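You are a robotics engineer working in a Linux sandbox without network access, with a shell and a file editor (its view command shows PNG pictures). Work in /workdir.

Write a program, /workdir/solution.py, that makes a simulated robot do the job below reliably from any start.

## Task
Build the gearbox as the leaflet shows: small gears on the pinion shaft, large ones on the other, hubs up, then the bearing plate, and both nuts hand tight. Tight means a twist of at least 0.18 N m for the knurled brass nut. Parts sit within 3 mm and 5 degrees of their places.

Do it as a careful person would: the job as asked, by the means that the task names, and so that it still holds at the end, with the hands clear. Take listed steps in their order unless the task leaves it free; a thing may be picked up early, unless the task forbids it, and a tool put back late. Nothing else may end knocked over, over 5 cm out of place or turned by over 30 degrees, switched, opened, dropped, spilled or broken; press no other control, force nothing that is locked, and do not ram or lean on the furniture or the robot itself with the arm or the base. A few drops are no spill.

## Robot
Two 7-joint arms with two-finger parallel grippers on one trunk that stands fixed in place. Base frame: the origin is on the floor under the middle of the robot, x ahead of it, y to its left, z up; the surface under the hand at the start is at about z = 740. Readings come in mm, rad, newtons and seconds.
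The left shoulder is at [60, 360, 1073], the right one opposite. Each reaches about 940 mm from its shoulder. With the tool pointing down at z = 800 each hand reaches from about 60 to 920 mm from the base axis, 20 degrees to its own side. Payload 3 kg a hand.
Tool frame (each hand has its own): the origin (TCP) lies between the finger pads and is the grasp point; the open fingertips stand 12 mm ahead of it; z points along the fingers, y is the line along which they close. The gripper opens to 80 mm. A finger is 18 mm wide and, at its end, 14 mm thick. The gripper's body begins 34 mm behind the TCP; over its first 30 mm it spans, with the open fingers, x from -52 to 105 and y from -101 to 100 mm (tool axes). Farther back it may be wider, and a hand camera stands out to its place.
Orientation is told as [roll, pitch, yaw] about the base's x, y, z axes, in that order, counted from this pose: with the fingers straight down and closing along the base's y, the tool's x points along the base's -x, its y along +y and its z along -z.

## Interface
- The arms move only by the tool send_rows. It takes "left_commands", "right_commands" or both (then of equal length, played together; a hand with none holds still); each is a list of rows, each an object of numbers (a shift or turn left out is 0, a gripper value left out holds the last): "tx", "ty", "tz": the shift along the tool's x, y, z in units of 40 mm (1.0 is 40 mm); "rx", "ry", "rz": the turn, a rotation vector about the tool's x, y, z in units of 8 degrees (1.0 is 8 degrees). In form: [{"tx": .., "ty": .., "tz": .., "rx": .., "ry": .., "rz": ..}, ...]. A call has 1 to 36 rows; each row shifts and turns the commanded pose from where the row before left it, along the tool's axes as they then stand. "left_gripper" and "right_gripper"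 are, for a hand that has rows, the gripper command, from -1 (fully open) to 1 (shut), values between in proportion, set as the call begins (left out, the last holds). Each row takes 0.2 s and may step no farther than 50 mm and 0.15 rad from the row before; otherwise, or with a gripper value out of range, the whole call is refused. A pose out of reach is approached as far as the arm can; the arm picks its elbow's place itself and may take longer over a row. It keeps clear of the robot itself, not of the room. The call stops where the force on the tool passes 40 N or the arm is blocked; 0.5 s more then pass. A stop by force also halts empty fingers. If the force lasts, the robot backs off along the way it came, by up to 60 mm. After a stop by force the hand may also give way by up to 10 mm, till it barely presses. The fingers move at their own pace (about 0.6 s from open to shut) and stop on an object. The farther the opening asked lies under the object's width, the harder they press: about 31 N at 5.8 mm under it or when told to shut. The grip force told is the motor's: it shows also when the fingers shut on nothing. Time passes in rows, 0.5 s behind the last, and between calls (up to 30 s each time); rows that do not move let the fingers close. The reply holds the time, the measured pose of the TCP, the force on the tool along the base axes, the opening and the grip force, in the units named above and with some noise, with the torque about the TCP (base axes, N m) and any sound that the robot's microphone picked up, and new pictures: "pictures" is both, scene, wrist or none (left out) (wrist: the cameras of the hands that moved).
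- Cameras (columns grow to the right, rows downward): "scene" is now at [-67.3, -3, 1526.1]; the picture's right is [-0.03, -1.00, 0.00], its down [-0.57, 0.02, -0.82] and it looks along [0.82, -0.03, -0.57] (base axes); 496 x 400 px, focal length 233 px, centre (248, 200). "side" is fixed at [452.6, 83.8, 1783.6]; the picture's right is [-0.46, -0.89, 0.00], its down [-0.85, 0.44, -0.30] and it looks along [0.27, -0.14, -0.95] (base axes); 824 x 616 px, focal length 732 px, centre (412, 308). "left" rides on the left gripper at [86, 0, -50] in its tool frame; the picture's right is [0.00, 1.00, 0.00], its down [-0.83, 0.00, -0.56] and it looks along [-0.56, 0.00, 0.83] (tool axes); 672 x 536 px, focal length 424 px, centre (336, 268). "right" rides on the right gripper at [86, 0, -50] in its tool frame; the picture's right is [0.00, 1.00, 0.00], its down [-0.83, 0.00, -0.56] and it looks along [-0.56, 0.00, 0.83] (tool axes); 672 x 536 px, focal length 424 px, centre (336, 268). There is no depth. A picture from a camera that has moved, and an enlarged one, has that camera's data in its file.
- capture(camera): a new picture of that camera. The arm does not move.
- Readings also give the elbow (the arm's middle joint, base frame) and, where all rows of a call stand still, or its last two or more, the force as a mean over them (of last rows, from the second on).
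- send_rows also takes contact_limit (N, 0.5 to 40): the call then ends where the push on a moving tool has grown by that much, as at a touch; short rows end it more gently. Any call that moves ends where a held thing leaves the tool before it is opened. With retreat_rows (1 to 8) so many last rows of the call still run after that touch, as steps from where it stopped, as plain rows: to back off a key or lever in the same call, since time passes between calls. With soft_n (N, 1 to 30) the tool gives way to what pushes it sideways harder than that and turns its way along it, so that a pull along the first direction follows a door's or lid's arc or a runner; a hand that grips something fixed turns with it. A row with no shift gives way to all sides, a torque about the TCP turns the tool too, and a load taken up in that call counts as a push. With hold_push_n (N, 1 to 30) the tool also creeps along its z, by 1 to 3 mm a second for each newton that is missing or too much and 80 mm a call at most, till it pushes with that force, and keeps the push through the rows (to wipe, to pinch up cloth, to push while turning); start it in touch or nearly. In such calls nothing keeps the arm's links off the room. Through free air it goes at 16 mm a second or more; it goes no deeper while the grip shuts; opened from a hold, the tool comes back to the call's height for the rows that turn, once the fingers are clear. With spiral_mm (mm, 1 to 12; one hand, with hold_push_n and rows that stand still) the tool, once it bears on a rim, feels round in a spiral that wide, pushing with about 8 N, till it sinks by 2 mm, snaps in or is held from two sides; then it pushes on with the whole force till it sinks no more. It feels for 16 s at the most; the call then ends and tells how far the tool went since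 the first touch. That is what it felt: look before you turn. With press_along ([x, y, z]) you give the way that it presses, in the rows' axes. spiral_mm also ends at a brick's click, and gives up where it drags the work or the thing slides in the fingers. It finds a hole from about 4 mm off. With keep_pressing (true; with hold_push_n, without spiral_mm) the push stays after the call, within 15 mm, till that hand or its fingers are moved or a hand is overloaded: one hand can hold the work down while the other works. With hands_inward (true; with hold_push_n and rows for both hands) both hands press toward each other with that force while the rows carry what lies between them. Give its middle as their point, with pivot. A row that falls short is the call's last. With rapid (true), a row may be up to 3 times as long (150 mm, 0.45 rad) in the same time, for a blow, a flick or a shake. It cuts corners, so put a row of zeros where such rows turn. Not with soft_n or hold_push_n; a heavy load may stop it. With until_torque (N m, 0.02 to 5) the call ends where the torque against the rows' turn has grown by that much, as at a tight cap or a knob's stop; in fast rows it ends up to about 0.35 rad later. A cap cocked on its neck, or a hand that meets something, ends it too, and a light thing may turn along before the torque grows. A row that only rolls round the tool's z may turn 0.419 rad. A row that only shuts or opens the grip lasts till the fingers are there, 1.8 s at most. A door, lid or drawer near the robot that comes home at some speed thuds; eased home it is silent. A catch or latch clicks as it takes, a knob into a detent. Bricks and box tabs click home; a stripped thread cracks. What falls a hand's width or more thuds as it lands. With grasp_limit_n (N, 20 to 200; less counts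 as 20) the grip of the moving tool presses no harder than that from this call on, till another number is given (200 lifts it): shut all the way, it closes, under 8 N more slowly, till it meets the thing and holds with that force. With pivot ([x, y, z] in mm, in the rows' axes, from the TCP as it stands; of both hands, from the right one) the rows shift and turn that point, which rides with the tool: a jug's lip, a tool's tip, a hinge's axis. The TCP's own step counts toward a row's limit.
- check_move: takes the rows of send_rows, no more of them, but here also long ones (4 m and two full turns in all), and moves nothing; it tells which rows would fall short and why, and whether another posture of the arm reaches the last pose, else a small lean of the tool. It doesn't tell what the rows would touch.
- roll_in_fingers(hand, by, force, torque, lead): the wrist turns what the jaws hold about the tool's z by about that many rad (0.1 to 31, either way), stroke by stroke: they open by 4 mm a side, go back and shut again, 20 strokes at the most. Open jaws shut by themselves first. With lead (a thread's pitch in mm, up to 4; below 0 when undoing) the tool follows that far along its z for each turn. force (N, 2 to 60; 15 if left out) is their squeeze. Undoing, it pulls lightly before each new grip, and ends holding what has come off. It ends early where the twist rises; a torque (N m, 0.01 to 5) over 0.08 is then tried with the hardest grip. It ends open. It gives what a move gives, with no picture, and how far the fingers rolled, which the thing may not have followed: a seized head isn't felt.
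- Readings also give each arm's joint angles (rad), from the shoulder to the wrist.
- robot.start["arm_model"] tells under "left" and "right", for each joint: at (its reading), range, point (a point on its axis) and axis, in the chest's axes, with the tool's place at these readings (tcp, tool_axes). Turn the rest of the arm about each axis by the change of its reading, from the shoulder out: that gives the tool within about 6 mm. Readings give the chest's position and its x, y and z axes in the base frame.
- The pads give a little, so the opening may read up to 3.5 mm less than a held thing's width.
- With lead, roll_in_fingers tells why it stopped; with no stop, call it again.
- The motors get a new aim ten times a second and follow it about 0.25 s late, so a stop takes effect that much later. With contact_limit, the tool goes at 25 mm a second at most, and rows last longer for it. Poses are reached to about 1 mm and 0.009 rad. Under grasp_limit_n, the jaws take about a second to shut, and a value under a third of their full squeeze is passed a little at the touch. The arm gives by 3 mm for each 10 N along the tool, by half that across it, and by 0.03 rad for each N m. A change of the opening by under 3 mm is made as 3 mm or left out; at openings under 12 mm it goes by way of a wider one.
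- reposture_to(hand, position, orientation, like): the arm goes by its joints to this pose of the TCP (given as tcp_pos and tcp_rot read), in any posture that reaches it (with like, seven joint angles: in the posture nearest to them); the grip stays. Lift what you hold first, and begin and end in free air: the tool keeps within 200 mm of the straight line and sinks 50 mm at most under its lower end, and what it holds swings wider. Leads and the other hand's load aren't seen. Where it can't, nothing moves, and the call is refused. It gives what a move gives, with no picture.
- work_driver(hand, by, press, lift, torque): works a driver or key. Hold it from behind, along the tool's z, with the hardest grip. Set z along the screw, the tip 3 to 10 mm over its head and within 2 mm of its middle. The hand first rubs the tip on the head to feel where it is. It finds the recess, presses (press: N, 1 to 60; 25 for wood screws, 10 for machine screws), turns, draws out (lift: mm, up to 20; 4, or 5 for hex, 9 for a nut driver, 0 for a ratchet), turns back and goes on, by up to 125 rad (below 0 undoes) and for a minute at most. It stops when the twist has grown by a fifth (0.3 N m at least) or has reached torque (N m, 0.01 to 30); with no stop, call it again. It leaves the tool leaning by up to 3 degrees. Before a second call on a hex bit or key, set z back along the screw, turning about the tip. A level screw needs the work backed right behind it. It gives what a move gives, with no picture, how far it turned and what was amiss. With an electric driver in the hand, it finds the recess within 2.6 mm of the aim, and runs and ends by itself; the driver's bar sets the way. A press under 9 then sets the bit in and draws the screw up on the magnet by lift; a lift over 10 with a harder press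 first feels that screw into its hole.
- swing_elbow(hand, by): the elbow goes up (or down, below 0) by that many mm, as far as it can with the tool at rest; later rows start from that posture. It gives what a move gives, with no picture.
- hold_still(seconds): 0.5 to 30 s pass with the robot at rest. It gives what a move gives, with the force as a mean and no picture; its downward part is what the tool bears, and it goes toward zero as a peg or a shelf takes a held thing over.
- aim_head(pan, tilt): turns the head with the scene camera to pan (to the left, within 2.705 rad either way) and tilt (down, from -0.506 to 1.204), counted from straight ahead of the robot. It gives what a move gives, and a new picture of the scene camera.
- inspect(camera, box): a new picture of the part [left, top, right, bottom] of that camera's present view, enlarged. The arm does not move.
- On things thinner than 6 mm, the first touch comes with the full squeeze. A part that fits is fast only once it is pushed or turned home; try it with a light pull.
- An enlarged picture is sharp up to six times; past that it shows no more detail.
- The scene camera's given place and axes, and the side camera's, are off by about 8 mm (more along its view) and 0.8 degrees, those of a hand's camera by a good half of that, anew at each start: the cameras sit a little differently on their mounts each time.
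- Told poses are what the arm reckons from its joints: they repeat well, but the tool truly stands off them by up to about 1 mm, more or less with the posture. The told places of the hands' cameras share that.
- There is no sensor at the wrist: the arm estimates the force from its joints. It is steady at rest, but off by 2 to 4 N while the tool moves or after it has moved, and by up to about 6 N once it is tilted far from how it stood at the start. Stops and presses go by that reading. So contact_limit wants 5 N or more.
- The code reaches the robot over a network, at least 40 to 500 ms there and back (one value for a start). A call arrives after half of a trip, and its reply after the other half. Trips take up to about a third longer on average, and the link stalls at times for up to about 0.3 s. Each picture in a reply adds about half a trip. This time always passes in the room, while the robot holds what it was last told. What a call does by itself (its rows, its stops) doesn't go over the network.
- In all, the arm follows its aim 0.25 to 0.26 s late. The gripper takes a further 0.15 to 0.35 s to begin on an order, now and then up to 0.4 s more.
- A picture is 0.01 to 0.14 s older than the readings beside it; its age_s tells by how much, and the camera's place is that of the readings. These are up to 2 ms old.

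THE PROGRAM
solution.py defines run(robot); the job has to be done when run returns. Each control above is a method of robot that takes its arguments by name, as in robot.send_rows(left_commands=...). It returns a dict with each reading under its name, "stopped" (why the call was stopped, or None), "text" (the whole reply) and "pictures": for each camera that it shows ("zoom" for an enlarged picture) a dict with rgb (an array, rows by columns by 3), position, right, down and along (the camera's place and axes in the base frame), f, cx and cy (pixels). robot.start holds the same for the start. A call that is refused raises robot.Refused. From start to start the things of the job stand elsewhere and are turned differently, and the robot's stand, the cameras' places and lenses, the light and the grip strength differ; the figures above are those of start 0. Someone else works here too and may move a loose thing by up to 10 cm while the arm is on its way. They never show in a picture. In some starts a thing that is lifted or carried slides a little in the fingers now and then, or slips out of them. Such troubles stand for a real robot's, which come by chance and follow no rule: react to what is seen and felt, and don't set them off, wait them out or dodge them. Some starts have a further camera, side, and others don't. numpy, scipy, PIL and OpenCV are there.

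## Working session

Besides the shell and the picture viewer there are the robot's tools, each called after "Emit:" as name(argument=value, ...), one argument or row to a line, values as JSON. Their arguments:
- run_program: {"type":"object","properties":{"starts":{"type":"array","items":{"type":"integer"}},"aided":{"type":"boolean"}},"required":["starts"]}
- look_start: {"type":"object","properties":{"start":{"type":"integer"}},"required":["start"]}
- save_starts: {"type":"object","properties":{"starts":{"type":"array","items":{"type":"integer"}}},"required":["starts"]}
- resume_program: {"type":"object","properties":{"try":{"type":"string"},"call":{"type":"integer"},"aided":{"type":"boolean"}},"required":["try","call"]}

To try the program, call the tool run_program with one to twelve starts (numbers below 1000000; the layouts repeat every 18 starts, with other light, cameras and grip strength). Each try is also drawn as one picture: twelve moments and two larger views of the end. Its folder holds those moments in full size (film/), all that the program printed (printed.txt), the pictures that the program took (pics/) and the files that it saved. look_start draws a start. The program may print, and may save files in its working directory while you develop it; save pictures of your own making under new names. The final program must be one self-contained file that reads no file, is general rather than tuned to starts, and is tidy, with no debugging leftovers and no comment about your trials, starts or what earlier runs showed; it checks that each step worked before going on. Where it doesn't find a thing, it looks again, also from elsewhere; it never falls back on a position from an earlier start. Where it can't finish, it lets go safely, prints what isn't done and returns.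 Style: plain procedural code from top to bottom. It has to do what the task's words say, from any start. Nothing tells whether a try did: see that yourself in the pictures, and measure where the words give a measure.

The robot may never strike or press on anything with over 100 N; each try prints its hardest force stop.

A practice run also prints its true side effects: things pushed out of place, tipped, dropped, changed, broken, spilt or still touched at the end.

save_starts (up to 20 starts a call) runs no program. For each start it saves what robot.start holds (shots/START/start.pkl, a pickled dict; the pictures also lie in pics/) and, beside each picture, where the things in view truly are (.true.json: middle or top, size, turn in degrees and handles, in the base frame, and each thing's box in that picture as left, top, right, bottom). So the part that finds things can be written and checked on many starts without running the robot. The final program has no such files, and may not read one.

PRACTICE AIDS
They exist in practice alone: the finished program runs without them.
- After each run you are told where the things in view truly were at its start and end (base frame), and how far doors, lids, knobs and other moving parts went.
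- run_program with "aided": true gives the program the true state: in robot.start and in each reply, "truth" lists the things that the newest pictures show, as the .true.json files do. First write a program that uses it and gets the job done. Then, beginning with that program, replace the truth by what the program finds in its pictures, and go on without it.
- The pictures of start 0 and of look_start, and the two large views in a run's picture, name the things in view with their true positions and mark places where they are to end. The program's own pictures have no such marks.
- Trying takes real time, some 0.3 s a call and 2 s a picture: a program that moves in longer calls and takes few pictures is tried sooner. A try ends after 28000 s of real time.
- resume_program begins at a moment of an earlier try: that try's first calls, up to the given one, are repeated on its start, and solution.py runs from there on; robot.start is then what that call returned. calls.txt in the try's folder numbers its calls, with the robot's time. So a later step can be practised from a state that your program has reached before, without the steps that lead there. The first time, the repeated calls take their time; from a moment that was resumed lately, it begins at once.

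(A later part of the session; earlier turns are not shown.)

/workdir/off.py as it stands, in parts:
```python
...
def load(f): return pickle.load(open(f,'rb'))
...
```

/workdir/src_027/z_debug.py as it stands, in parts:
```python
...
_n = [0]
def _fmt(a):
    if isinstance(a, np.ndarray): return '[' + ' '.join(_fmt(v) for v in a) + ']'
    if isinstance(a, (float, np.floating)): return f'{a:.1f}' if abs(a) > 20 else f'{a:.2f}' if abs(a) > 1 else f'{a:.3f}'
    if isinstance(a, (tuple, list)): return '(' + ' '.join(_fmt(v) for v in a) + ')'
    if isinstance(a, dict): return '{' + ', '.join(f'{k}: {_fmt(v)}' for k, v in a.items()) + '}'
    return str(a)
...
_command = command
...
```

View /workdir/runs/029_start112/film.png

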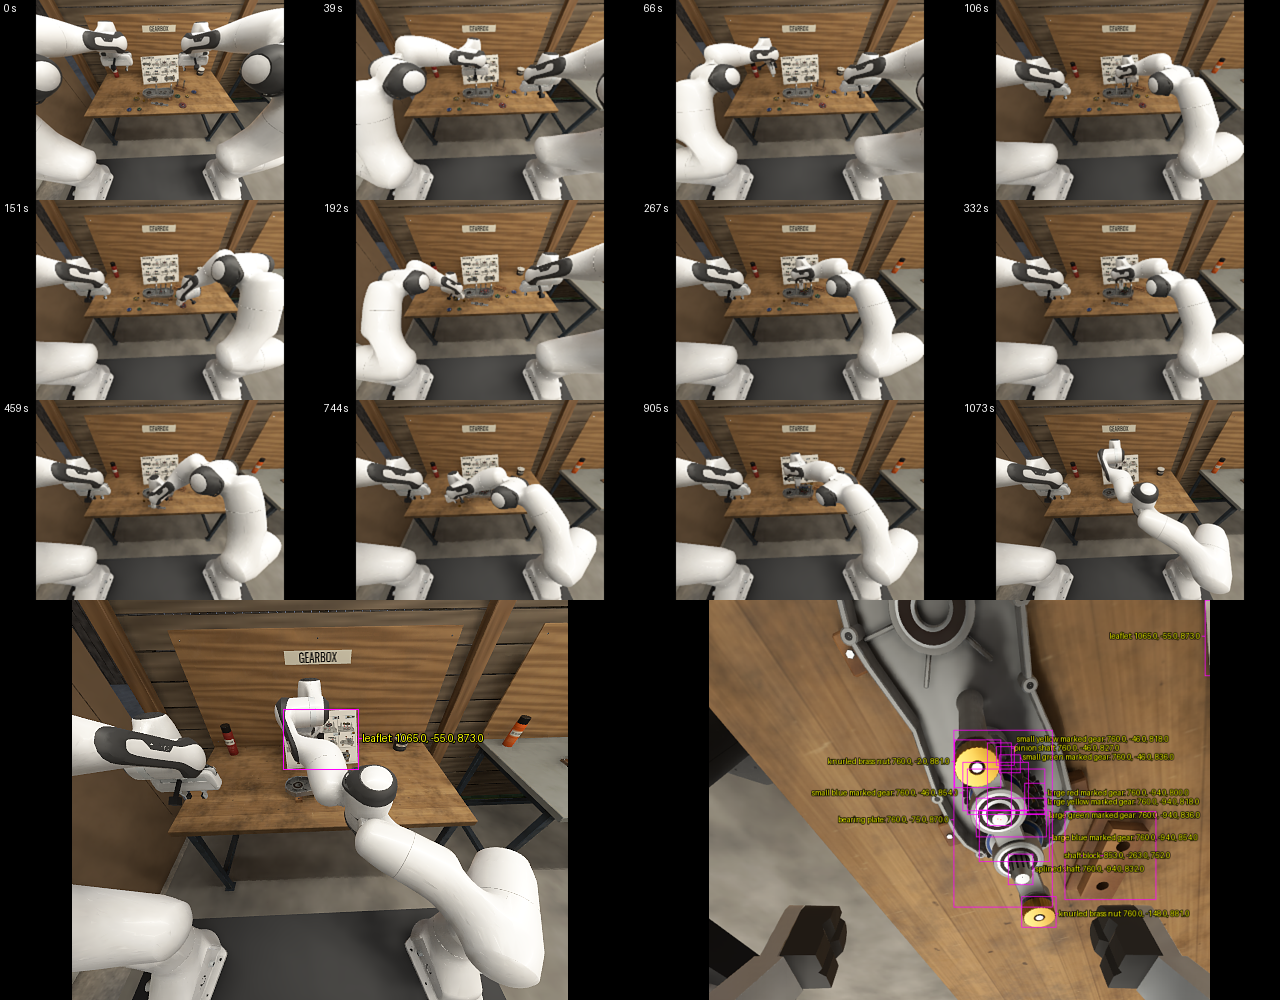

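```bash
cd /workdir && ls runs/029_start112 && tail -60 runs/029_start112/calls.txt | cut -c1-260; cat rp.py; cat src/z_debug.py; cat x0.py; cat mk.sh build.sh
```

```text
calls.txt
film
film.png
pics
printed.txt
solution.py
266 703.4 s send_rows
267 705.2 s send_rows
268 706.2 s send_rows
269 711.7 s send_rows
270 715.3 s send_rows
271 716.3 s send_rows
272 719.7 s send_rows
273 720.8 s send_rows
274 723.0 s send_rows
275 724.4 s send_rows
276 725.8 s send_rows
277 726.9 s send_rows
278 730.2 s send_rows
279 731.2 s send_rows
280 733.6 s send_rows
281 735.0 s send_rows
282 736.3 s send_rows
283 739.5 s send_rows
284 744.5 s send_rows
285 745.5 s send_rows
286 749.1 s send_rows
287 750.2 s send_rows
288 752.4 s send_rows
289 754.3 s send_rows
290 755.9 s send_rows
291 756.9 s send_rows
292 760.5 s send_rows
293 761.6 s send_rows
294 762.8 s send_rows
295 764.8 s send_rows
296 766.2 s send_rows
297 767.4 s send_rows
298 833.0 s roll_in_fingers
299 838.6 s send_rows
300 904.8 s roll_in_fingers
301 910.3 s send_rows
302 978.5 s roll_in_fingers
303 980.3 s send_rows
304 1036.2 s roll_in_fingers
305 1037.5 s send_rows
306 1038.7 s send_rows
307 1039.7 s send_rows
308 1041.0 s send_rows
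309 1046.6 s roll_in_fingers
310 1047.6 s send_rows
311 1049.2 s send_rows
312 1050.2 s send_rows
313 1051.4 s send_rows
314 1057.0 s roll_in_fingers
315 1058.1 s send_rows
316 1059.6 s send_rows
317 1060.6 s send_rows
318 1062.4 s send_rows
319 1063.4 s send_rows
320 1067.2 s roll_in_fingers
321 1068.2 s send_rows
322 1069.8 s send_rows
323 1070.8 s send_rows
324 1072.0 s send_rows
325 1073.1 s send_rows
exec(open('/workdir/off.py').read())
import json,re
_CAMAX=np.array([[0,1,0],[-0.83,0,-0.56],[-0.56,0,0.83]],float).T
def setup(run):
    state['mount']={};state['gains']={h:np.ones(3) for h in SIDE}
    for l in open(run+'/log.txt'):
        m=re.search(r'calibrate (\w+) \[(.*?)\] \[(.*?)\]',l)
        if m:
            state['mount'][m[1]]=np.array(m[2].split(),float)
            if m[1]=='right': state['housing']=flat_pose(*np.array(m[3].split(),float),np.pi/2)
def rview(f,opening=80):
    j=json.load(open(f.replace('.png','.json')));hand='left' if 'left' in os.path.basename(f) else 'right'
    p=dict(j);p['rgb']=np.array(Image.open(f).convert('RGB'))
    A=np.array([p['right'],p['down'],p['along']],float).T
    T=turned(rotvec_of(A@np.linalg.inv(_CAMAX)));tool=(np.array(p['position'])-T@np.array(CAMERA),T)
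    return make_view(p,hand,tool,opening)
def set_gains(run,hand):
    fs=sorted(glob.glob(run+f'/pics/0[0-4]*_{hand}.png'))[1:]
    vs=[rview(f) for f in (fs[1:6] if hand=='right' else fs[:5])]
    steel=placed(state['housing'],np.vstack([circle(40)*17+(x,0,BEARING_TOP) for x in (SPLINED,PINION)]))
    px=[project(v,steel).round().astype(int).clip(0,np.array(v['rgb'].shape[1::-1])-1) for v in vs]
    g=np.median(np.vstack([v['rgb'][p[:,1],p[:,0]] for v,p in zip(vs,px)]),axis=0);state['gains'][hand]=g.mean()/g
def open_run(run):
    setup(run);set_gains(run,'right');set_gains(run,'left')


# ---- debugging aids (development only)
import pickle as _pk
_f = open('log.txt', 'w')
_n = [0]
def _fmt(a):
    if isinstance(a, np.ndarray): return '[' + ' '.join(_fmt(v) for v in a) + ']'
    if isinstance(a, (float, np.floating)): return f'{a:.1f}' if abs(a) > 20 else f'{a:.2f}' if abs(a) > 1 else f'{a:.3f}'
    if isinstance(a, (tuple, list)): return '(' + ' '.join(_fmt(v) for v in a) + ')'
    if isinstance(a, dict): return '{' + ', '.join(f'{k}: {_fmt(v)}' for k, v in a.items()) + '}'
    return str(a)
def log(*a):
    print(f"{state['reply'].get('time_s', 0):.0f} #{_n[0]}", *map(_fmt, a), file=_f, flush=True)
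_command = command
def command(control, **arguments):
    _n[0] += 1
    reply = _command(control, **arguments)
    if reply.get('stopped') and 'contact_limit' not in arguments: log('   STOP', control, reply['stopped'][:150], [reply[h + '_tcp_pos'] for h in SIDE])
    for l in reply['text'].split('\n'):
        if 'sound' in l.lower() or 'heard' in l.lower(): log('   SOUND', l[:150])
    return reply
def truth_of(name):
    key = name.replace(' gear', '').replace('first ', '').replace('second ', '')
    return [(t['centre'], t['yaw'], t['tilt']) for t in state['reply'].get('truth') or [] if key in t['name']]
def truth_all():
    try:
        _n[0] += 1
        r = state['robot'].capture(camera='scene')
    except Exception: return None
    return [(t['name'][:14], t['centre'], t['tilt']) for t in r.get('truth') or []]
def truth_hold(hand, name):
    T = [(placed(inverted(tool_pose(hand)), c), t) for c, y, t in truth_of(name)]
    return ('TRUE', [(c, t) for c, t in T if np.linalg.norm(c) < 90])
def keep(view, tag, when=True):
    if not when: return
    d = {k: v for k, v in view.items() if k != 'maps'}
    d['rgb'] = cv2.imencode('.png', view['rgb'])[1]
    d.update(mount=dict(state['mount']), gains=dict(state['gains']), housing=state.get('housing'), held=dict(state['held']), poses=dict(state['poses']), truth=state['reply'].get('truth'), fitted=list(state['fitted']))
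    _pk.dump(d, open(f'v{_n[0]:04d}_{tag}.pkl', 'wb'))
def truth_now(key):
    try:
        _n[0] += 1
        r = state['robot'].capture(camera='right')
    except Exception: return None
    return [(t['centre'], t['yaw']) for t in r.get('truth') or [] if key in t['name'] and t['centre'][2] > 800]

def begin(robot, pk=None):
    state.update(robot=robot, reply=robot.start, aim={}, held={}, poses={}, shapes=dict(PARTS), fitted=[], leaflet=[], touches=[], sockets={},
                 mount={hand: np.zeros(6) for hand in SIDE}, gains={hand: np.ones(3) for hand in SIDE}, housing=flat_pose(760,-94,740,np.pi/2), working='right')
#!/bin/sh
# build the library plus a test file that defines its own run()
cd /workdir && cat src/[a-g]_*.py src/z_debug.py $1 > solution.py
cd /workdir && cat src/[a-g]_*.py src/z_debug.py > solution.py && python -c "import ast;ast.parse(open('solution.py').read())" && wc -l solution.py
```

```bash
cd /workdir && cat > x4.py <<'EOF'
def run(robot):
    print(robot.start['text'][:1500])
    am = robot.start.get('arm_model')
    if am: print([j['range'] for j in am['right']['joints']] if 'joints' in am['right'] else am['right'])
EOF
sh mk.sh x4.py; ls runs/029_start112/pics | tail -30; cat runs/029_start116/calls.txt | tail -5;  ls runs/029_start116/pics | tail -40
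```

```text
294_right.json
294_right.png
297_right.json
297_right.png
315_right.json
315_right.png
318_left.json
318_left.png
320_left.json
320_left.png
324_left.json
324_left.png
326_left.json
326_left.png
333_right.json
333_right.png
335_right.json
335_right.png
339_right.json
339_right.png
341_right.json
341_right.png
359_right.json
359_right.png
364_right.json
364_right.png
369_right.json
369_right.png
375_right.json
375_right.png
291 852.3 s send_rows
292 865.4 s send_rows
293 866.4 s send_rows
294 879.8 s send_rows
295 882.6 s send_rows
278_left.json
278_left.png
280_left.json
280_left.png
284_left.json
284_left.png
286_left.json
286_left.png
293_right.json
293_right.png
295_right.json
295_right.png
299_right.json
299_right.png
301_right.json
301_right.png
319_right.json
319_right.png
322_right.json
322_right.png
324_right.json
324_right.png
326_right.json
326_right.png
329_right.json
329_right.png
331_right.json
331_right.png
333_right.json
333_right.png
336_right.json
336_right.png
338_right.json
338_right.png
340_right.json
340_right.png
343_right.json
343_right.png
345_right.json
345_right.png
```

Emit:
resume_program(
  try="029_start112",
  call=304,
  aided=true,
)

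```text
start 112: the program ran to its end; ended at 1036 s after 0 calls; force stops 0; side effects: gb nut1 is still touched; picture: runs/030_start112/film.png
truly, at the start (base frame, mm): pinion shaft middle [869.0, -232.0, 804.0], turned -117.0 degrees; splined shaft middle [837.0, -294.0, 809.0], turned -117.0 degrees; large red marked gear middle [604.0, -246.0, 749.0], turned -57.0 degrees; large yellow marked gear middle [716.0, 205.0, 749.0], turned -122.0 degrees; small yellow marked gear middle [723.0, -315.0, 749.0], turned 101.0 degrees; large green marked gear middle [732.0, -218.0, 749.0], turned -138.0 degrees; small green marked gear middle [574.0, 162.0, 749.0], turned 131.0 degrees; large blue marked gear middle [788.0, -403.0, 749.0], turned 175.0 degrees; small blue marked gear middle [574.0, 254.0, 749.0], turned 152.0 degrees; bearing plate middle [630.0, -28.0, 746.0], turned -104.0 degrees; knurled brass nut middle [680.0, 125.0, 747.0], turned 6.0 degrees; knurled brass nut middle [792.0, 191.0, 747.0], turned -1.0 degrees; shaft block middle [853.0, -263.0, 752.0], turned -117.0 degrees
truly, at the end (base frame, mm): pinion shaft middle [760.0, -46.0, 827.0], turned -120.0 degrees; splined shaft middle [760.0, -94.0, 832.0], turned -118.0 degrees; large red marked gear middle [760.0, -94.0, 800.0], turned -18.0 degrees; large yellow marked gear middle [760.0, -94.0, 818.0], turned -77.0 degrees; small yellow marked gear middle [760.0, -46.0, 818.0], turned 138.0 degrees; large green marked gear middle [760.0, -94.0, 836.0], turned -104.0 degrees; small green marked gear middle [760.0, -46.0, 836.0], turned 173.0 degrees; large blue marked gear middle [760.0, -94.0, 854.0], turned -145.0 degrees; small blue marked gear middle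 [760.0, -46.0, 854.0], turned -164.0 degrees; bearing plate middle [760.0, -75.0, 870.0], turned -90.0 degrees; knurled brass nut middle [760.0, -148.0, 881.0], turned -63.0 degrees; knurled brass nut middle [760.0, -2.0, 881.0], turned 35.0 degrees; leaflet middle [1065.0, -55.0, 873.0], turned -85.0 degrees; shaft block middle [853.0, -263.0, 752.0], turned -118.0 degrees
time_s: 1036.2
left_tcp_pos: [479.7, 399.6, 1000.2]
left_tcp_rot: [-0.003, -0.002, 0.003]
left_ft_force: [-0.6, 1.0, 1.9]
left_ft_torque: [-0.14, 0.02, 0.12]
left_gripper_width: 40.5
left_finger_force: 0.0
left_joint angles: [0.14, -0.291, -0.236, 2.578, -0.086, 0.848, -0.026]
left_elbow: [48.9, 381.0, 1399.2]
right_tcp_pos: [759.8, -2.0, 894.9]
right_tcp_rot: [-0.007, 0.0, -1.941]
right_ft_force: [-0.4, 0.7, 0.1]
right_ft_torque: [-0.1, -0.14, -0.16]
right_gripper_width: 25.0
right_finger_force: 18.0
right_joint angles: [0.956, 1.347, -1.218, 0.873, 1.175, 1.461, 2.089]
right_elbow: [304.0, -147.0, 1114.9]
chest position: [-0.1, -0.0, 1073.0]
chest axes: [[1.0, 0.0, 0.0], [0.0, 1.0, 0.0], [0.0, 0.0, 1.0]]
head pan, tilt: [-0.059, 0.784]
fingers rolled: 4.014
strokes: 10
stopped: the arm has no room for the strokes
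{'at': [0.10071, 0.08273, 0.06981, 1.86541, -0.00559, 1.19363, 0.17279], 'range': [[-2.86234, 2.86234], [-1.72788, 1.72788], [-2.86234, 2.86234], [0.10472, 3.03687], [-2.86234, 2.86234], [-0.57596, 3.12414], [-3.64774, 2.07694]], 'point': [[60.0, -360.0, 0.0], [60.0, -360.0, 0.0], [86.0, -357.4, 314.9], [167.0, -343.4, 308.1], [548.7, -277.4, 243.4], [548.7, -277.4, 243.4], [635.4, -262.2, 136.4]], 'axis': [[0.0, 0.0, 1.0], [-0.1005, 0.9949, 0.0], [0.0822, 0.0083, 0.9966], [-0.1695, 0.9855, 0.0058], [0.9159, 0.1597, -0.3683], [-0.1715, 0.9852, 0.0006], [0.0, 0.0006, -1.0]], 'slides': [False, False, False, False, False, False, False], 'tcp': [635.4, -262.2, 36.4], 'tool_axes': [[-1.0, 0.0005, 0.0], [0.0005, 1.0, 0.0006], [0.0, 0.0006, -1.0]]}
```

View /workdir/runs/029_start116/film.png

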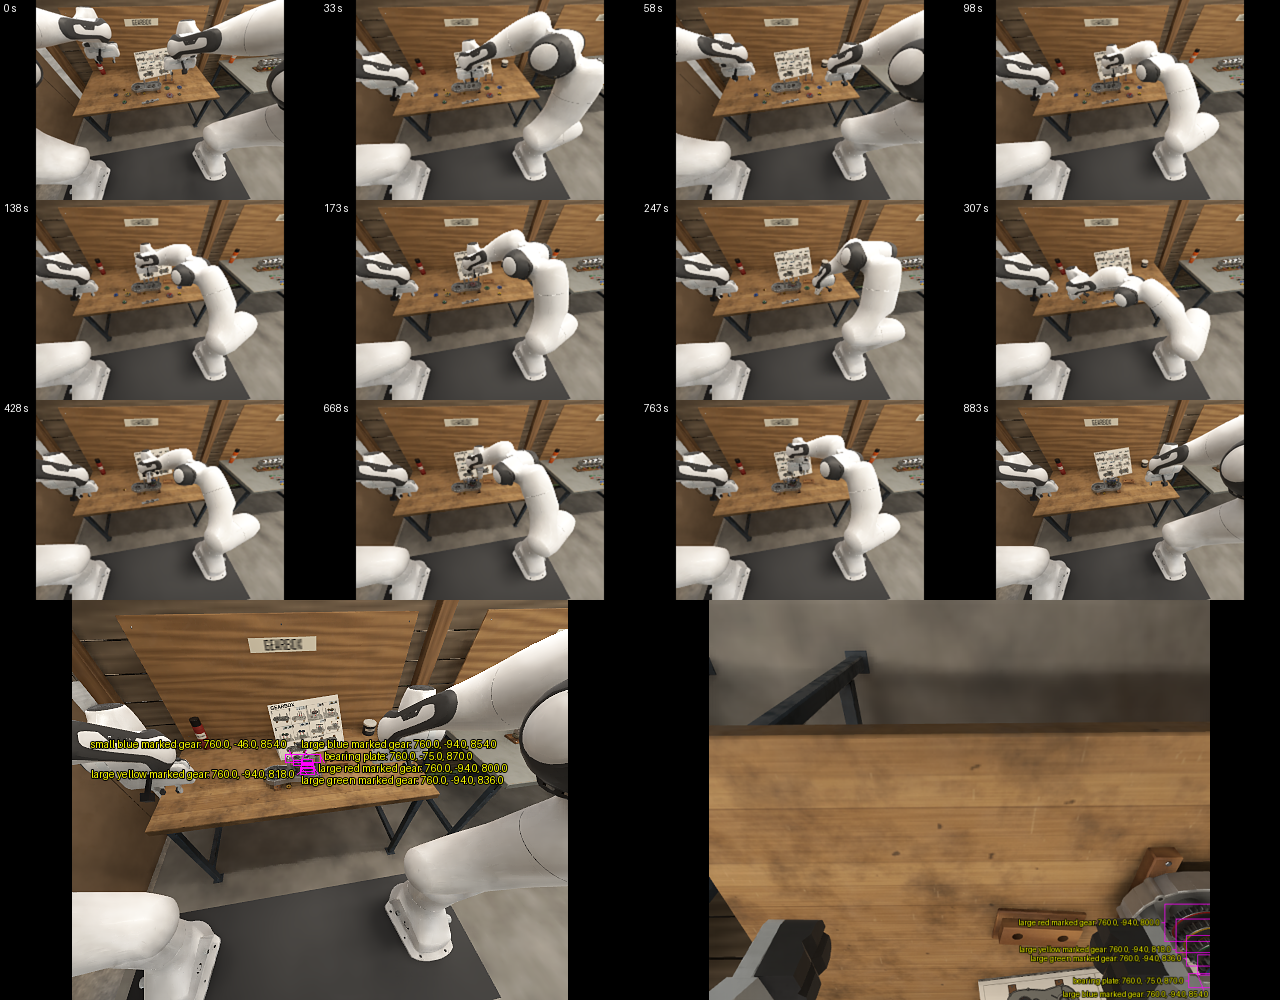

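```bash
cd /workdir && python - <<'EOF'
s=open('src/z_debug.py').read()
s=s.replace("    reply = _command(control, **arguments)\n","    reply = _command(control, **arguments)\n    print(_n[0], control, *[_fmt(np.array(reply[h + k])) for h in ('right', 'left') for k in ('_tcp_pos', '_tcp_rot', '_joint angles', '_elbow')], reply.get('stopped'), file=_j, flush=True)\n")
s=s.replace("_n = [0]\n","_j = open('joints.txt', 'w')\n_n = [0]\n")
open('src/z_debug.py','w').write(s)
EOF
sh build.sh
```

```text
1456 solution.py
```

Emit:
run_program(
  starts=[111,112,116],
  aided=true,
)

```text
start 111: the program ran to its end; ended at 1028 s after 298 calls; force stops 0; side effects: none; picture: runs/031_start111/film.png
truly, at the start (base frame, mm): pinion shaft middle [848.0, -287.0, 804.0], turned -105.0 degrees; splined shaft middle [830.0, -354.0, 809.0], turned -105.0 degrees; large red marked gear middle [617.0, -287.0, 749.0], turned -60.0 degrees; large yellow marked gear middle [728.0, 180.0, 749.0], turned -128.0 degrees; small yellow marked gear middle [622.0, -428.0, 749.0], turned 104.0 degrees; large green marked gear middle [728.0, -263.0, 749.0], turned -121.0 degrees; small green marked gear middle [594.0, 200.0, 749.0], turned 121.0 degrees; large blue marked gear middle [698.0, -392.0, 749.0], turned 177.0 degrees; small blue marked gear middle [624.0, 312.0, 749.0], turned 120.0 degrees; bearing plate middle [589.0, -43.0, 746.0], turned -80.0 degrees; knurled brass nut middle [625.0, 102.0, 747.0], turned -19.0 degrees; knurled brass nut middle [706.0, 267.0, 747.0], turned 18.0 degrees
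truly, at the end (base frame, mm): pinion shaft middle [760.0, -46.0, 827.0], turned -103.0 degrees; splined shaft middle [760.0, -94.0, 832.0], turned -104.0 degrees; large red marked gear middle [760.0, -94.0, 800.0], turned -24.0 degrees; large yellow marked gear middle [760.0, -94.0, 818.0], turned -84.0 degrees; small yellow marked gear middle [760.0, -46.0, 818.0], turned 155.0 degrees; large green marked gear middle [760.0, -94.0, 836.0], turned -78.0 degrees; small green marked gear middle [760.0, -46.0, 836.0], turned 155.0 degrees; large blue marked gear middle [760.0, -94.0, 854.0], turned -141.0 degrees; small blue marked gear middle [760.0, -46.0, 854.0], turned 158.0 degrees; bearing plate middle [760.0, -75.0, 870.0], turned -90.0 degrees; knurled brass nut middle [760.0, -148.0, 881.0], turned 23.0 degrees; knurled brass nut middle [760.0, -2.0, 881.0], turned 44.0 degrees; shaft block middle [839.0, -320.0, 752.0], turned -105.0 degrees

start 112: the program ran to its end; ended at 269 s after 139 calls; force stops 0; side effects: none; picture: runs/031_start112/film.png
truly, at the start (base frame, mm): pinion shaft middle [869.0, -232.0, 804.0], turned -117.0 degrees; splined shaft middle [837.0, -294.0, 809.0], turned -117.0 degrees; large red marked gear middle [604.0, -246.0, 749.0], turned -57.0 degrees; large yellow marked gear middle [716.0, 205.0, 749.0], turned -122.0 degrees; small yellow marked gear middle [723.0, -315.0, 749.0], turned 101.0 degrees; large green marked gear middle [732.0, -218.0, 749.0], turned -138.0 degrees; small green marked gear middle [574.0, 162.0, 749.0], turned 131.0 degrees; large blue marked gear middle [788.0, -403.0, 749.0], turned 175.0 degrees; small blue marked gear middle [574.0, 254.0, 749.0], turned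 152.0 degrees; bearing plate middle [630.0, -28.0, 746.0], turned -104.0 degrees; knurled brass nut middle [680.0, 125.0, 747.0], turned 6.0 degrees; knurled brass nut middle [792.0, 191.0, 747.0], turned -1.0 degrees; shaft block middle [853.0, -263.0, 752.0], turned -117.0 degrees
truly, at the end (base frame, mm): pinion shaft middle [789.0, -265.0, 752.0], turned 155.0 degrees; splined shaft middle [760.0, -94.0, 832.0], turned -116.0 degrees; large red marked gear middle [604.0, -246.0, 749.0], turned -57.0 degrees; large yellow marked gear middle [716.0, 205.0, 749.0], turned -122.0 degrees; small yellow marked gear middle [723.0, -315.0, 749.0], turned 101.0 degrees; large green marked gear middle [730.0, -217.0, 749.0], turned -136.0 degrees; small green marked gear middle [574.0, 162.0, 749.0], turned 131.0 degrees; large blue marked gear middle [788.0, -403.0, 749.0], turned 175.0 degrees; small blue marked gear middle [574.0, 254.0, 749.0], turned 152.0 degrees; bearing plate middle [630.0, -28.0, 746.0], turned -104.0 degrees; knurled brass nut middle [680.0, 125.0, 747.0], turned 6.0 degrees; knurled brass nut middle [792.0, 191.0, 747.0], turned -1.0 degrees
Stopped, as the pinion shaft is not to be found. Not fitted: pinion shaft, large red gear, large yellow gear, small yellow gear, large green gear, small green gear, large blue gear, small blue gear, bearing plate, first nut, second nut

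start 116: the program ran to its end; ended at 887 s after 301 calls; force stops 0; side effects: none; picture: runs/031_start116/film.png
truly, at the start (base frame, mm): pinion shaft middle [841.0, -244.0, 804.0], turned -95.0 degrees; splined shaft middle [835.0, -314.0, 809.0], turned -95.0 degrees; large red marked gear middle [622.0, -242.0, 749.0], turned -53.0 degrees; large yellow marked gear middle [706.0, 182.0, 749.0], turned -89.0 degrees; small yellow marked gear middle [623.0, -345.0, 749.0], turned 112.0 degrees; large green marked gear middle [735.0, -238.0, 749.0], turned -161.0 degrees; small green marked gear middle [602.0, 210.0, 749.0], turned 136.0 degrees; large blue marked gear middle [725.0, -377.0, 749.0], turned -157.0 degrees; small blue marked gear middle [716.0, 302.0, 749.0], turned 157.0 degrees; bearing plate middle [573.0, -37.0, 746.0], turned -81.0 degrees; knurled brass nut middle [688.0, 13.0, 747.0], turned 21.0 degrees; knurled brass nut middle [778.0, 220.0, 747.0], turned -13.0 degrees
truly, at the end (base frame, mm): pinion shaft middle [760.0, -46.0, 827.0], turned -101.0 degrees; splined shaft middle [760.0, -94.0, 832.0], turned -95.0 degrees; large red marked gear middle [760.0, -94.0, 800.0], turned -3.0 degrees; large yellow marked gear middle [760.0, -94.0, 818.0], turned -33.0 degrees; small yellow marked gear middle [760.0, -46.0, 818.0], turned 167.0 degrees; large green marked gear middle [760.0, -94.0, 836.0], turned -126.0 degrees; small green marked gear middle [760.0, -46.0, 836.0], turned -175.0 degrees; large blue marked gear middle [760.0, -94.0, 854.0], turned -111.0 degrees; small blue marked gear middle [760.0, -46.0, 854.0], turned -156.0 degrees; bearing plate middle [760.0, -75.0, 870.0], turned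 -90.0 degrees; knurled brass nut middle [688.0, 13.0, 747.0], turned 21.0 degrees; knurled brass nut middle [760.0, -148.0, 881.0], turned 28.0 degrees
Stopped, as the second nut could not be taken. Not fitted: second nut
```

```bash
cd /workdir && tail -32 runs/031_start112/log.txt | cut -c1-220; echo; tail -40 runs/031_start116/log.txt | cut -c1-220
```

```text
23 #13 calibrate right [-2.41 -2.77 0.508 -0.009 -0.004 0.001] [760.1 -94.1 740.0] 1.000
53 #28 calibrate left [-0.444 1.72 -0.629 0.007 0.005 -0.001] [760.0 -95.4 740.0] 1.000
78 #39 poses {large blue gear: [788.5 -403.1 740.0], large red gear: [604.2 -246.3 740.0], small yellow gear: [723.4 -315.6 740.0], large green gear: [732.2 -217.7 740.0], small green gear: [574.4 161.1 740.0], small blu
78 #39 come down right splined shaft [837.0 -293.8 853.0] (-0.030 [0.000 -0.000 0.000]) room 22.0 (33.0 0.000)
93 #47   hold splined shaft [-0.325 0.000 104.2] (TRUE (([0.192 -0.305 43.6] 0)))
98 #49   hold splined shaft [-0.325 0.000 104.2] (TRUE (([0.101 0.228 42.8] 0)))
102 #51 inserted splined shaft False 771.0 seat 771.0 entry 788.0 (-0.900 -0.900 3.70) (TRUE (([0.101 -0.070 43.2] 0)))
110 #56   top 0.300
110 #56 come down right pinion shaft [869.6 -231.8 843.0] (0.042 [0.006 -0.150 0.000]) room 30.0 (33.0 0.000)
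124 #64   hold pinion shaft [13.54 0.529 94.2] (TRUE (([6.05 -0.095 39.1] 0)))
126 #65    STOP send_rows stopped in row 4 (right hand): the held thing left the tool; the commanded pose is now the measured one ((480.4 400.3 1000.0) (868.2 -232.0 967.6))
127 #67 LOST pinion shaft [868.2 -232.1 967.8] ((pinion shaft (789.0 -265.0 752.0) 95) (splined shaft (760.0 -94.0 832.0) 0) (shaft block (854.0 -262.0 752.0) 0))
138 #73 search pinion shaft right ((868.2 -232.1 950) 0.045 -0.300) False
149 #79 search pinion shaft right ((868.2 -232.1 950) 0.800 -0.300) False
160 #85 search pinion shaft right ((600 -290 1040) 0.000 -0.100) False
164 #87 search pinion shaft right ((560 -60 1000) 0.000 -0.100) False
169 #89 search pinion shaft right ((620 -420 980) 0.000 -0.300) False
180 #95 search pinion shaft right ((780 -400 980) 0.000 -0.100) False
192 #101 search pinion shaft right ((780 -290 980) 1.20 -0.100) False
203 #107 search pinion shaft right ((560 -200 960) 0.000 -0.300) False
215 #113 search pinion shaft right ((640 -150 980) 1.20 -0.100) False
226 #119 search pinion shaft right ((760 -100 1000) 0.000 -0.100) False
232 #122 search pinion shaft left ((590 290 1040) 0.000 -0.100) False
237 #124 search pinion shaft left ((790 210 1000) -1.20 0.000) False
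241 #126 search pinion shaft left ((770 250 1000) 0.000 0.000) False
245 #128 search pinion shaft left ((580 100 960) 0.000 -0.300) False
251 #130 search pinion shaft left ((640 400 980) 0.000 -0.300) False
254 #132 search pinion shaft left ((780 380 980) 0.000 -0.100) False
258 #134 search pinion shaft left ((660 120 980) -1.20 -0.100) False
263 #136 search pinion shaft left ((780 120 980) 0.000 0.000) False
263 #137 FAILED the pinion shaft is not to be found ((pinion shaft (789.0 -265.0 752.0) 95) (splined shaft (760.0 -94.0 832.0) 0) (large red mark (604.0 -246.0 749.0) 0) (large yellow m (716.0 205.0 749.0) 0) (small yell

528 #259   hold first nut [-0.164 0.347 15.30] was [-0.184 0.214 14.91] 0.833 24.5 (TRUE (([-0.583 0.617 7.90] 0)))
531 #261 inserted first nut True 886.7 seat 874.0 entry 890.0 (-0.900 -2.30 0.700) (TRUE (([-0.285 0.098 8.00] 0)))
549 #262   spiral 881.0 [760.4 -148.7 896.3] None 
right_elbow: [337.0, -316.1, 1239.9]
right joints allow a turn about the tool's z of: [3.665, -2.618]
the right tool went since the first touch: [0.0, 0.0, -1.0]
chest position: [-0.5, 0.0, 1073.1]
chest axes: [[1.0, 0.0, 0.0005], [0.0, 1.0, 0.0], [-0.0005, 0.0, 1.0]]
head pan, tilt: [-0.182, 0.85]
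550 #263 inserted first nut True 881.0 seat 874.0 entry 890.0 (-6.90 -1.10 2.70) (TRUE (([-0.709 0.333 7.30] 0)))
617 #266   roll 0.250 7.00 None 18.85 [760.1 -148.6 896.5] None
688 #268   roll 0.250 3.25 None 18.85 [760.5 -148.7 892.2] None
709 #270    STOP roll_in_fingers the twist at the wrist rose to the torque asked for ((480.3 399.3 999.3) (759.9 -148.5 894.9))
709 #271   roll 0.250 -0.500 the twist at the wrist rose to the torque asked for 0.698 [759.9 -148.5 894.9] (((760.0 -148.0 881.0) 29.0))
716 #273   last None 0.593 [759.5 -148.3 894.9] (((760.0 -148.0 881.0) 28.0))
721 #276   seated first nut 0.596 -0.592 (((688.0 13.00 747.0) 21.0 0) ((760.0 -148.0 881.0) 28.0 0))
721 #276 drag second nut None
736 #278 search second nut right ((715.8 -148.5 950) 0.008 -0.300) True
736 #278 drag second nut None
749 #280 search second nut right ((716.5 -149.0 950) 0.009 -0.300) True
749 #280 drag second nut None
763 #282 search second nut right ((716.5 -149.0 950) 0.008 -0.300) True
763 #282 drag second nut None
777 #284 search second nut right ((716.4 -149.0 950) 0.008 -0.300) True
777 #284 drag second nut None
790 #286 search second nut right ((716.4 -149.0 950) 0.008 -0.300) True
790 #286 drag second nut None
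804 #288 search second nut right ((716.4 -148.9 950) 0.008 -0.300) True
804 #288 drag second nut None
818 #290 search second nut right ((716.6 -148.7 950) 0.009 -0.300) True
818 #290 drag second nut None
831 #292 search second nut right ((716.6 -148.7 950) 0.009 -0.300) True
831 #292 drag second nut None
844 #294 search second nut right ((716.4 -148.9 950) 0.009 -0.300) True
844 #294 drag second nut None
858 #296 search second nut right ((716.4 -148.9 950) 0.009 -0.300) True
858 #296 drag second nut None
871 #298 search second nut right ((716.4 -148.9 950) 0.009 -0.300) True
871 #298 drag second nut None
871 #299 FAILED the second nut could not be taken ((pinion shaft (760.0 -46.0 827.0) 0) (splined shaft (760.0 -94.0 832.0) 0) (large red mark (760.0 -94.0 800.0) 0) (large yellow m (760.0 -94.0 818.0) 0) (small yellow m 
```

```bash
cd /workdir && for r in 031_start111 031_start116; do echo $r; python - <<EOF
import re
rows=[]
for l in open('runs/$r/joints.txt'):
    a=[list(map(float,x.split())) for x in re.findall(r'\[(.*?)\]',l)[:8]]
    rows.append((int(l.split()[0]),l.split()[1],a))
for n,c,a in rows:
    if abs(a[0][0]-760)<3 and a[0][2]<935 and n%3==0 or c!='send_rows': print(n,c[:4],a[0],a[1][2],a[2],a[3])
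EOF
done | cut -c1-170 | awk 'NR%2==1'
```

```text
031_start111
51 send [760.0, -93.4, 875.9] -0.002 [0.342, 0.853, 0.031, 1.28, -0.026, 1.0, 0.379] [334.9, -259.9, 1218.8]
66 send [759.4, -46.0, 897.8] -0.005 [0.398, 0.899, 0.04, 1.14, -0.035, 1.1, 0.443] [333.8, -242.0, 1205.0]
72 send [760.4, -45.6, 894.3] 0.004 [0.396, 0.908, 0.04, 1.13, -0.037, 1.1, 0.435] [335.0, -241.1, 1202.1]
87 send [760.3, -94.5, 920.2] 1.57 [0.178, 0.812, 0.267, 1.27, -0.216, 1.09, -1.11] [335.9, -288.1, 1233.1]
117 send [760.0, -93.5, 861.4] 1.57 [0.3, 0.88, 0.091, 1.28, -0.087, 0.993, -1.17] [340.1, -265.1, 1211.0]
132 send [760.4, -44.8, 861.2] 1.57 [0.393, 0.958, 0.044, 1.13, -0.023, 1.05, -1.15] [340.9, -240.3, 1186.9]
150 send [758.9, -93.8, 920.3] 1.57 [0.372, 0.787, -0.014, 1.28, 0.017, 1.07, -1.22] [322.9, -258.1, 1238.1]
165 send [759.7, -44.9, 862.0] 1.57 [0.412, 0.949, 0.014, 1.15, 0.003, 1.04, -1.15] [339.1, -237.2, 1190.1]
180 send [759.9, -93.2, 867.7] 1.57 [0.38, 0.869, -0.023, 1.28, 0.026, 0.998, -1.22] [333.8, -253.0, 1213.9]
213 send [760.5, -44.6, 925.9] 1.57 [0.424, 0.876, -0.003, 1.11, 0.005, 1.16, -1.15] [329.0, -238.0, 1212.0]
228 send [759.9, -69.5, 879.4] 1.57 [0.408, 0.881, -0.024, 1.22, 0.026, 1.03, -1.19] [333.0, -244.1, 1209.9]
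243 send [759.5, -147.0, 896.6] 1.57 [0.307, 0.759, -0.016, 1.4, 0.021, 0.99, -1.29] [325.1, -278.1, 1246.0]
248 roll [759.7, -147.0, 894.0] -1.58 [0.485, 0.78, -0.253, 1.39, 0.206, 0.997, 1.77] [316.0, -247.9, 1241.7]
250 roll [759.5, -147.2, 894.3] 2.68 [-0.052, 0.822, 0.475, 1.39, -0.41, 1.03, -2.18] [343.1, -336.9, 1234.2]
282 send [759.7, -2.9, 910.6] 1.57 [0.3, 1.01, 0.326, 0.941, -0.297, 1.22, -0.99] [348.0, -243.1, 1173.0]
286 roll [759.4, -0.5, 897.9] -1.4 [0.569, 1.01, -0.173, 0.96, 0.161, 1.18, 1.81] [329.0, -205.0, 1173.0]
290 roll [759.7, -1.0, 894.3] 1.53 [0.339, 1.02, 0.251, 0.955, -0.227, 1.18, -0.97] [346.9, -236.9, 1169.8]
031_start116
51 send [760.4, -93.6, 876.7] 0.003 [0.293, 0.857, 0.101, 1.28, -0.091, 1.01, 0.403] [337.9, -267.9, 1217.9]
66 send [759.3, -45.9, 896.6] 0.005 [0.365, 0.906, 0.091, 1.14, -0.082, 1.11, 0.454] [337.1, -245.9, 1204.0]
72 send [761.0, -45.3, 895.6] -0.004 [0.368, 0.911, 0.086, 1.13, -0.079, 1.1, 0.461] [338.0, -244.9, 1200.9]
87 send [761.8, -95.0, 922.0] 1.57 [0.152, 0.827, 0.309, 1.24, -0.255, 1.11, -1.09] [339.1, -292.1, 1228.8]
117 send [760.7, -93.9, 862.1] 1.58 [0.148, 0.911, 0.312, 1.26, -0.286, 1.03, -1.08] [350.6, -290.9, 1205.0]
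132 send [761.2, -45.6, 861.4] 1.57 [0.255, 0.974, 0.265, 1.13, -0.253, 1.06, -1.04] [351.0, -261.9, 1184.9]
153 send [760.9, -92.6, 920.6] 1.57 [0.175, 0.822, 0.279, 1.25, -0.227, 1.1, -1.1] [336.8, -287.9, 1229.9]
168 send [761.1, -46.0, 861.7] 1.57 [0.25, 0.976, 0.272, 1.13, -0.257, 1.06, -1.04] [351.0, -263.0, 1184.1]
183 send [760.8, -94.6, 868.3] 1.57 [0.185, 0.888, 0.255, 1.27, -0.237, 1.02, -1.09] [347.0, -285.1, 1210.0]
216 send [760.9, -44.7, 928.7] 1.57 [0.244, 0.897, 0.291, 1.1, -0.243, 1.18, -1.05] [342.0, -265.1, 1208.1]
231 send [760.7, -69.5, 880.1] 1.58 [0.22, 0.915, 0.262, 1.19, -0.229, 1.07, -1.08] [347.0, -274.2, 1202.9]
261 send [761.1, -148.3, 902.0] 1.58 [0.073, 0.778, 0.297, 1.38, -0.243, 1.02, -1.16] [335.0, -316.1, 1242.9]
266 roll [760.1, -148.6, 896.5] -1.58 [0.466, 0.775, -0.236, 1.39, 0.213, 1.0, 1.76] [316.9, -252.0, 1243.0]
268 roll [760.5, -148.7, 892.2] -1.58 [0.471, 0.787, -0.241, 1.38, 0.206, 1.01, 1.77] [319.1, -250.0, 1238.9]
272 roll [759.5, -148.3, 894.9] 0.089 [0.255, 0.759, 0.051, 1.4, -0.037, 0.983, 0.223] [327.0, -286.0, 1246.0]
```

```bash
cd /workdir && grep -H "LOST" runs/0[12]*/log.txt runs/03*/log.txt 2>/dev/null | grep -v "^runs/02[456]" | cut -c6-190; ls -d runs/* | wc -l; ls runs/*/log.txt | wc -l
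```

```text
014_start2/log.txt:820 #315 LOST second nut [630.1 110.2 770.3] ((knurled brass  (632.0 109.0 747.0) 0) (knurled brass  (760.0 -148.0 881.0) 0))
014_start3/log.txt:133 #83 LOST large red gear [616.1 -287.7 846.6] ((large red mark (617.0 -286.0 749.0) 0))
014_start3/log.txt:392 #236 LOST small blue gear [571.2 208.2 788.1] ((large blue mar (760.0 -94.0 854.0) 0) (small blue mar (571.0 208.0 749.0) 0))
015_start1/log.txt:238 #113 LOST large yellow gear [610.2 99.1 787.2] ((large yellow m (610.0 99.0 749.0) 0) (small yellow m (629.0 -318.0 749.0) 0))
015_start1/log.txt:297 #142 LOST small yellow gear [628.4 -318.9 871.8] ((large yellow m (760.0 -94.0 818.0) 0) (small yellow m (637.0 -327.0 749.0) 0))
015_start1/log.txt:355 #171 LOST large green gear [779.0 -244.8 875.6] ((large green ma (776.0 -242.0 749.0) 0) (small green ma (581.0 186.0 749.0) 0))
015_start11/log.txt:418 #227 LOST bearing plate [589.4 -77.1 782.3] ((bearing plate (590.0 -82.0 746.0) 0))
015_start11/log.txt:683 #282 LOST second nut [867.9 151.2 781.7] ((knurled brass  (760.0 -148.0 881.0) 0) (knurled brass  (868.0 150.0 747.0) 0))
015_start11/log.txt:700 #293 LOST second nut [867.2 150.6 783.8] ((knurled brass  (760.0 -148.0 881.0) 0) (knurled brass  (869.0 149.0 747.0) 0))
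015_start11/log.txt:750 #320 LOST second nut [640.4 128.8 879.9] ((knurled brass  (760.0 -148.0 881.0) 0) (knurled brass  (626.0 79.0 747.0) 180))
017_start12/log.txt:298 #147 LOST large green gear [760.4 -94.1 929.1] ((large green ma (670.0 -195.0 749.0) 180) (small green ma (645.0 173.0 749.0) 0))
017_start16/log.txt:456 #223 LOST small blue gear [579.6 189.1 786.9] ((large blue mar (760.0 -94.0 854.0) 0) (small blue mar (580.0 190.0 749.0) 0))
017_start24/log.txt:319 #184 LOST large blue gear [728.6 -348.2 912.6] ((large blue mar (731.0 -349.0 749.0) 0) (small blue mar (592.0 286.0 749.0) 0))
017_start24/log.txt:365 #212 LOST small blue gear [592.0 285.9 787.6] ((large blue mar (760.0 -94.0 854.0) 0) (small blue mar (592.0 284.0 749.0) 0))
020_start24/log.txt:317 #185 LOST large blue gear [728.5 -347.3 883.4] ((large blue mar (729.0 -345.0 749.0) 0) (small blue mar (592.0 286.0 749.0) 0))
022_start3/log.txt:666 #353 LOST large green gear [713.0 -126.0 930.1] ((large green ma (593.0 -143.0 749.0) 178) (small green ma (594.0 200.0 749.0) 0))
022_start3/log.txt:721 #379 LOST large green gear [569.9 -220.1 789.6] ((large green ma (442.0 -712.0 9.00) 0) (small green ma (594.0 200.0 749.0) 0))
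031_start112/log.txt:127 #67 LOST pinion shaft [868.2 -232.1 967.8] ((pinion shaft (789.0 -265.0 752.0) 95) (splined shaft (760.0 -94.0 832.0) 0) (shaft block (854.0 -262.0 752.0) 0))
88
48
```

```bash
cd /workdir && cat > x4.py <<'EOF'
def run(robot):
    print([l for l in robot.start['text'].split('\n') if l.startswith('right') or l.startswith('stop')])
EOF
sh mk.sh x4.py; awk '{printf "%s:%s ", $1, $2} NR%20==0{print ""}' runs/029_start112/calls.txt | tail -8; for f in runs/029_start112/pics/*_right.json; do python -c "
import json,sys
j=json.load(open('$f'));print('$f'[-14:-5],[round(v) for v in j['position']],[round(v,2) for v in j['along']])"; done | tail -24
```

```text
181:366.6 182:367.8 183:371.5 184:372.5 185:375.8 186:378.2 187:379.3 188:382.9 189:383.9 190:386.1 191:388.2 192:389.6 193:390.6 194:392.3 195:393.4 196:395.8 197:397.0 198:398.2 199:400.9 200:405.5 
201:406.5 202:410.1 203:411.1 204:413.3 205:415.3 206:416.7 207:417.7 208:422.3 209:423.3 210:424.7 211:427.9 212:429.6 213:430.8 214:434.4 215:435.5 216:439.5 217:440.5 218:443.9 219:445.0 220:447.2 
221:448.6 222:450.0 223:451.1 224:452.6 225:453.6 226:456.2 227:457.6 228:458.9 229:460.1 230:461.1 231:464.7 232:465.8 233:468.0 234:469.4 235:470.8 236:471.9 237:475.1 238:476.1 239:477.5 240:480.7 
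241:482.1 242:483.3 243:487.0 244:488.0 245:493.6 246:494.6 247:498.2 248:500.3 249:501.7 250:503.1 251:504.1 252:508.9 253:510.7 254:511.9 255:513.7 256:526.0 257:527.4 258:528.8 259:530.0 260:595.8 
261:601.8 262:667.2 263:673.0 264:686.2 265:702.0 266:703.4 267:705.2 268:706.2 269:711.7 270:715.3 271:716.3 272:719.7 273:720.8 274:723.0 275:724.4 276:725.8 277:726.9 278:730.2 279:731.2 280:733.6 
281:735.0 282:736.3 283:739.5 284:744.5 285:745.5 286:749.1 287:750.2 288:752.4 289:754.3 290:755.9 291:756.9 292:760.5 293:761.6 294:762.8 295:764.8 296:766.2 297:767.4 298:833.0 299:838.6 300:904.8 
301:910.3 302:978.5 303:980.3 304:1036.2 305:1037.5 306:1038.7 307:1039.7 308:1041.0 309:1046.6 310:1047.6 311:1049.2 312:1050.2 313:1051.4 314:1057.0 315:1058.1 316:1059.6 317:1060.6 318:1062.4 319:1063.4 320:1067.2 
321:1068.2 322:1069.8 323:1070.8 324:1072.0 325:1073.1 247_right [512, 137, 839] [0.39, 0.41, -0.83]
249_right [760, -133, 973] [-0.0, 0.56, -0.83]
255_right [624, -45, 987] [0.64, -0.0, -0.77]
258_right [605, -105, 877] [0.23, 0.52, -0.82]
260_right [604, -104, 829] [0.23, 0.52, -0.82]
264_right [604, -105, 832] [0.23, 0.52, -0.82]
266_right [570, -78, 832] [0.22, 0.53, -0.82]
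272_right [576, -80, 876] [0.13, 0.55, -0.83]
274_right [575, -80, 828] [0.14, 0.55, -0.83]
278_right [575, -80, 830] [0.14, 0.55, -0.83]
280_right [760, -156, 973] [-0.0, 0.57, -0.82]
287_right [625, -94, 988] [0.64, 0.0, -0.77]
289_right [746, 68, 877] [-0.43, 0.36, -0.83]
294_right [746, 71, 831] [-0.44, 0.36, -0.83]
297_right [760, -234, 971] [-0.0, 0.56, -0.83]
315_right [625, -148, 987] [0.64, -0.0, -0.77]
333_right [537, 116, 876] [0.48, 0.29, -0.83]
335_right [538, 118, 829] [0.48, 0.29, -0.83]
339_right [538, 117, 831] [0.48, 0.29, -0.83]
341_right [761, -88, 971] [0.0, 0.56, -0.83]
359_right [790, 78, 996] [-0.21, -0.52, -0.83]
364_right [788, 76, 1010] [-0.21, -0.52, -0.83]
369_right [785, 78, 1024] [-0.2, -0.52, -0.83]
375_right [783, 78, 1035] [-0.2, -0.52, -0.83]
```

Emit:
resume_program(
  try="029_start112",
  call=297,
)

```text
start 112: the program ran to its end; ended at 768 s after 0 calls; force stops 0; side effects: none; picture: runs/032_start112/film.png
truly, at the start (base frame, mm): pinion shaft middle [869.0, -232.0, 804.0], turned -117.0 degrees; splined shaft middle [837.0, -294.0, 809.0], turned -117.0 degrees; large red marked gear middle [604.0, -246.0, 749.0], turned -57.0 degrees; large yellow marked gear middle [716.0, 205.0, 749.0], turned -122.0 degrees; small yellow marked gear middle [723.0, -315.0, 749.0], turned 101.0 degrees; large green marked gear middle [732.0, -218.0, 749.0], turned -138.0 degrees; small green marked gear middle [574.0, 162.0, 749.0], turned 131.0 degrees; large blue marked gear middle [788.0, -403.0, 749.0], turned 175.0 degrees; small blue marked gear middle [574.0, 254.0, 749.0], turned 152.0 degrees; bearing plate middle [630.0, -28.0, 746.0], turned -104.0 degrees; knurled brass nut middle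 [680.0, 125.0, 747.0], turned 6.0 degrees; knurled brass nut middle [792.0, 191.0, 747.0], turned -1.0 degrees; shaft block middle [853.0, -263.0, 752.0], turned -117.0 degrees
truly, at the end (base frame, mm): pinion shaft middle [760.0, -46.0, 827.0], turned -120.0 degrees; splined shaft middle [760.0, -94.0, 832.0], turned -118.0 degrees; large red marked gear middle [760.0, -94.0, 800.0], turned -18.0 degrees; large yellow marked gear middle [760.0, -94.0, 818.0], turned -77.0 degrees; small yellow marked gear middle [760.0, -46.0, 818.0], turned 138.0 degrees; large green marked gear middle [760.0, -94.0, 836.0], turned -104.0 degrees; small green marked gear middle [760.0, -46.0, 836.0], turned 173.0 degrees; large blue marked gear middle [760.0, -94.0, 854.0], turned -145.0 degrees; small blue marked gear middle [760.0, -46.0, 854.0], turned -164.0 degrees; bearing plate middle [760.0, -75.0, 870.0], turned -90.0 degrees; knurled brass nut middle [760.0, -148.0, 881.0], turned -63.0 degrees; knurled brass nut middle [760.0, -2.0, 889.0], turned 57.0 degrees; leaflet middle [1065.0, -55.0, 873.0], turned -85.0 degrees; shaft block middle [853.0, -263.0, 752.0], turned -118.0 degrees
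['right_tcp_pos: [760.0, -1.6, 902.5]', 'right_tcp_rot: [0.0, -0.001, 1.571]', 'right_ft_force: [-0.4, -0.5, -0.4]', 'right_ft_torque: [-0.03, -0.12, -0.16]', 'right_gripper_width: 37.1', 'right_finger_force: 0.1', 'right_joint angles: [0.297, 1.031, 0.335, 0.934, -0.305, 1.218, -0.988]', 'right_elbow: [350.0, -243.0, 1167.9]', "right joints allow a turn about the tool's z of: [3.316, -2.793]"]
```

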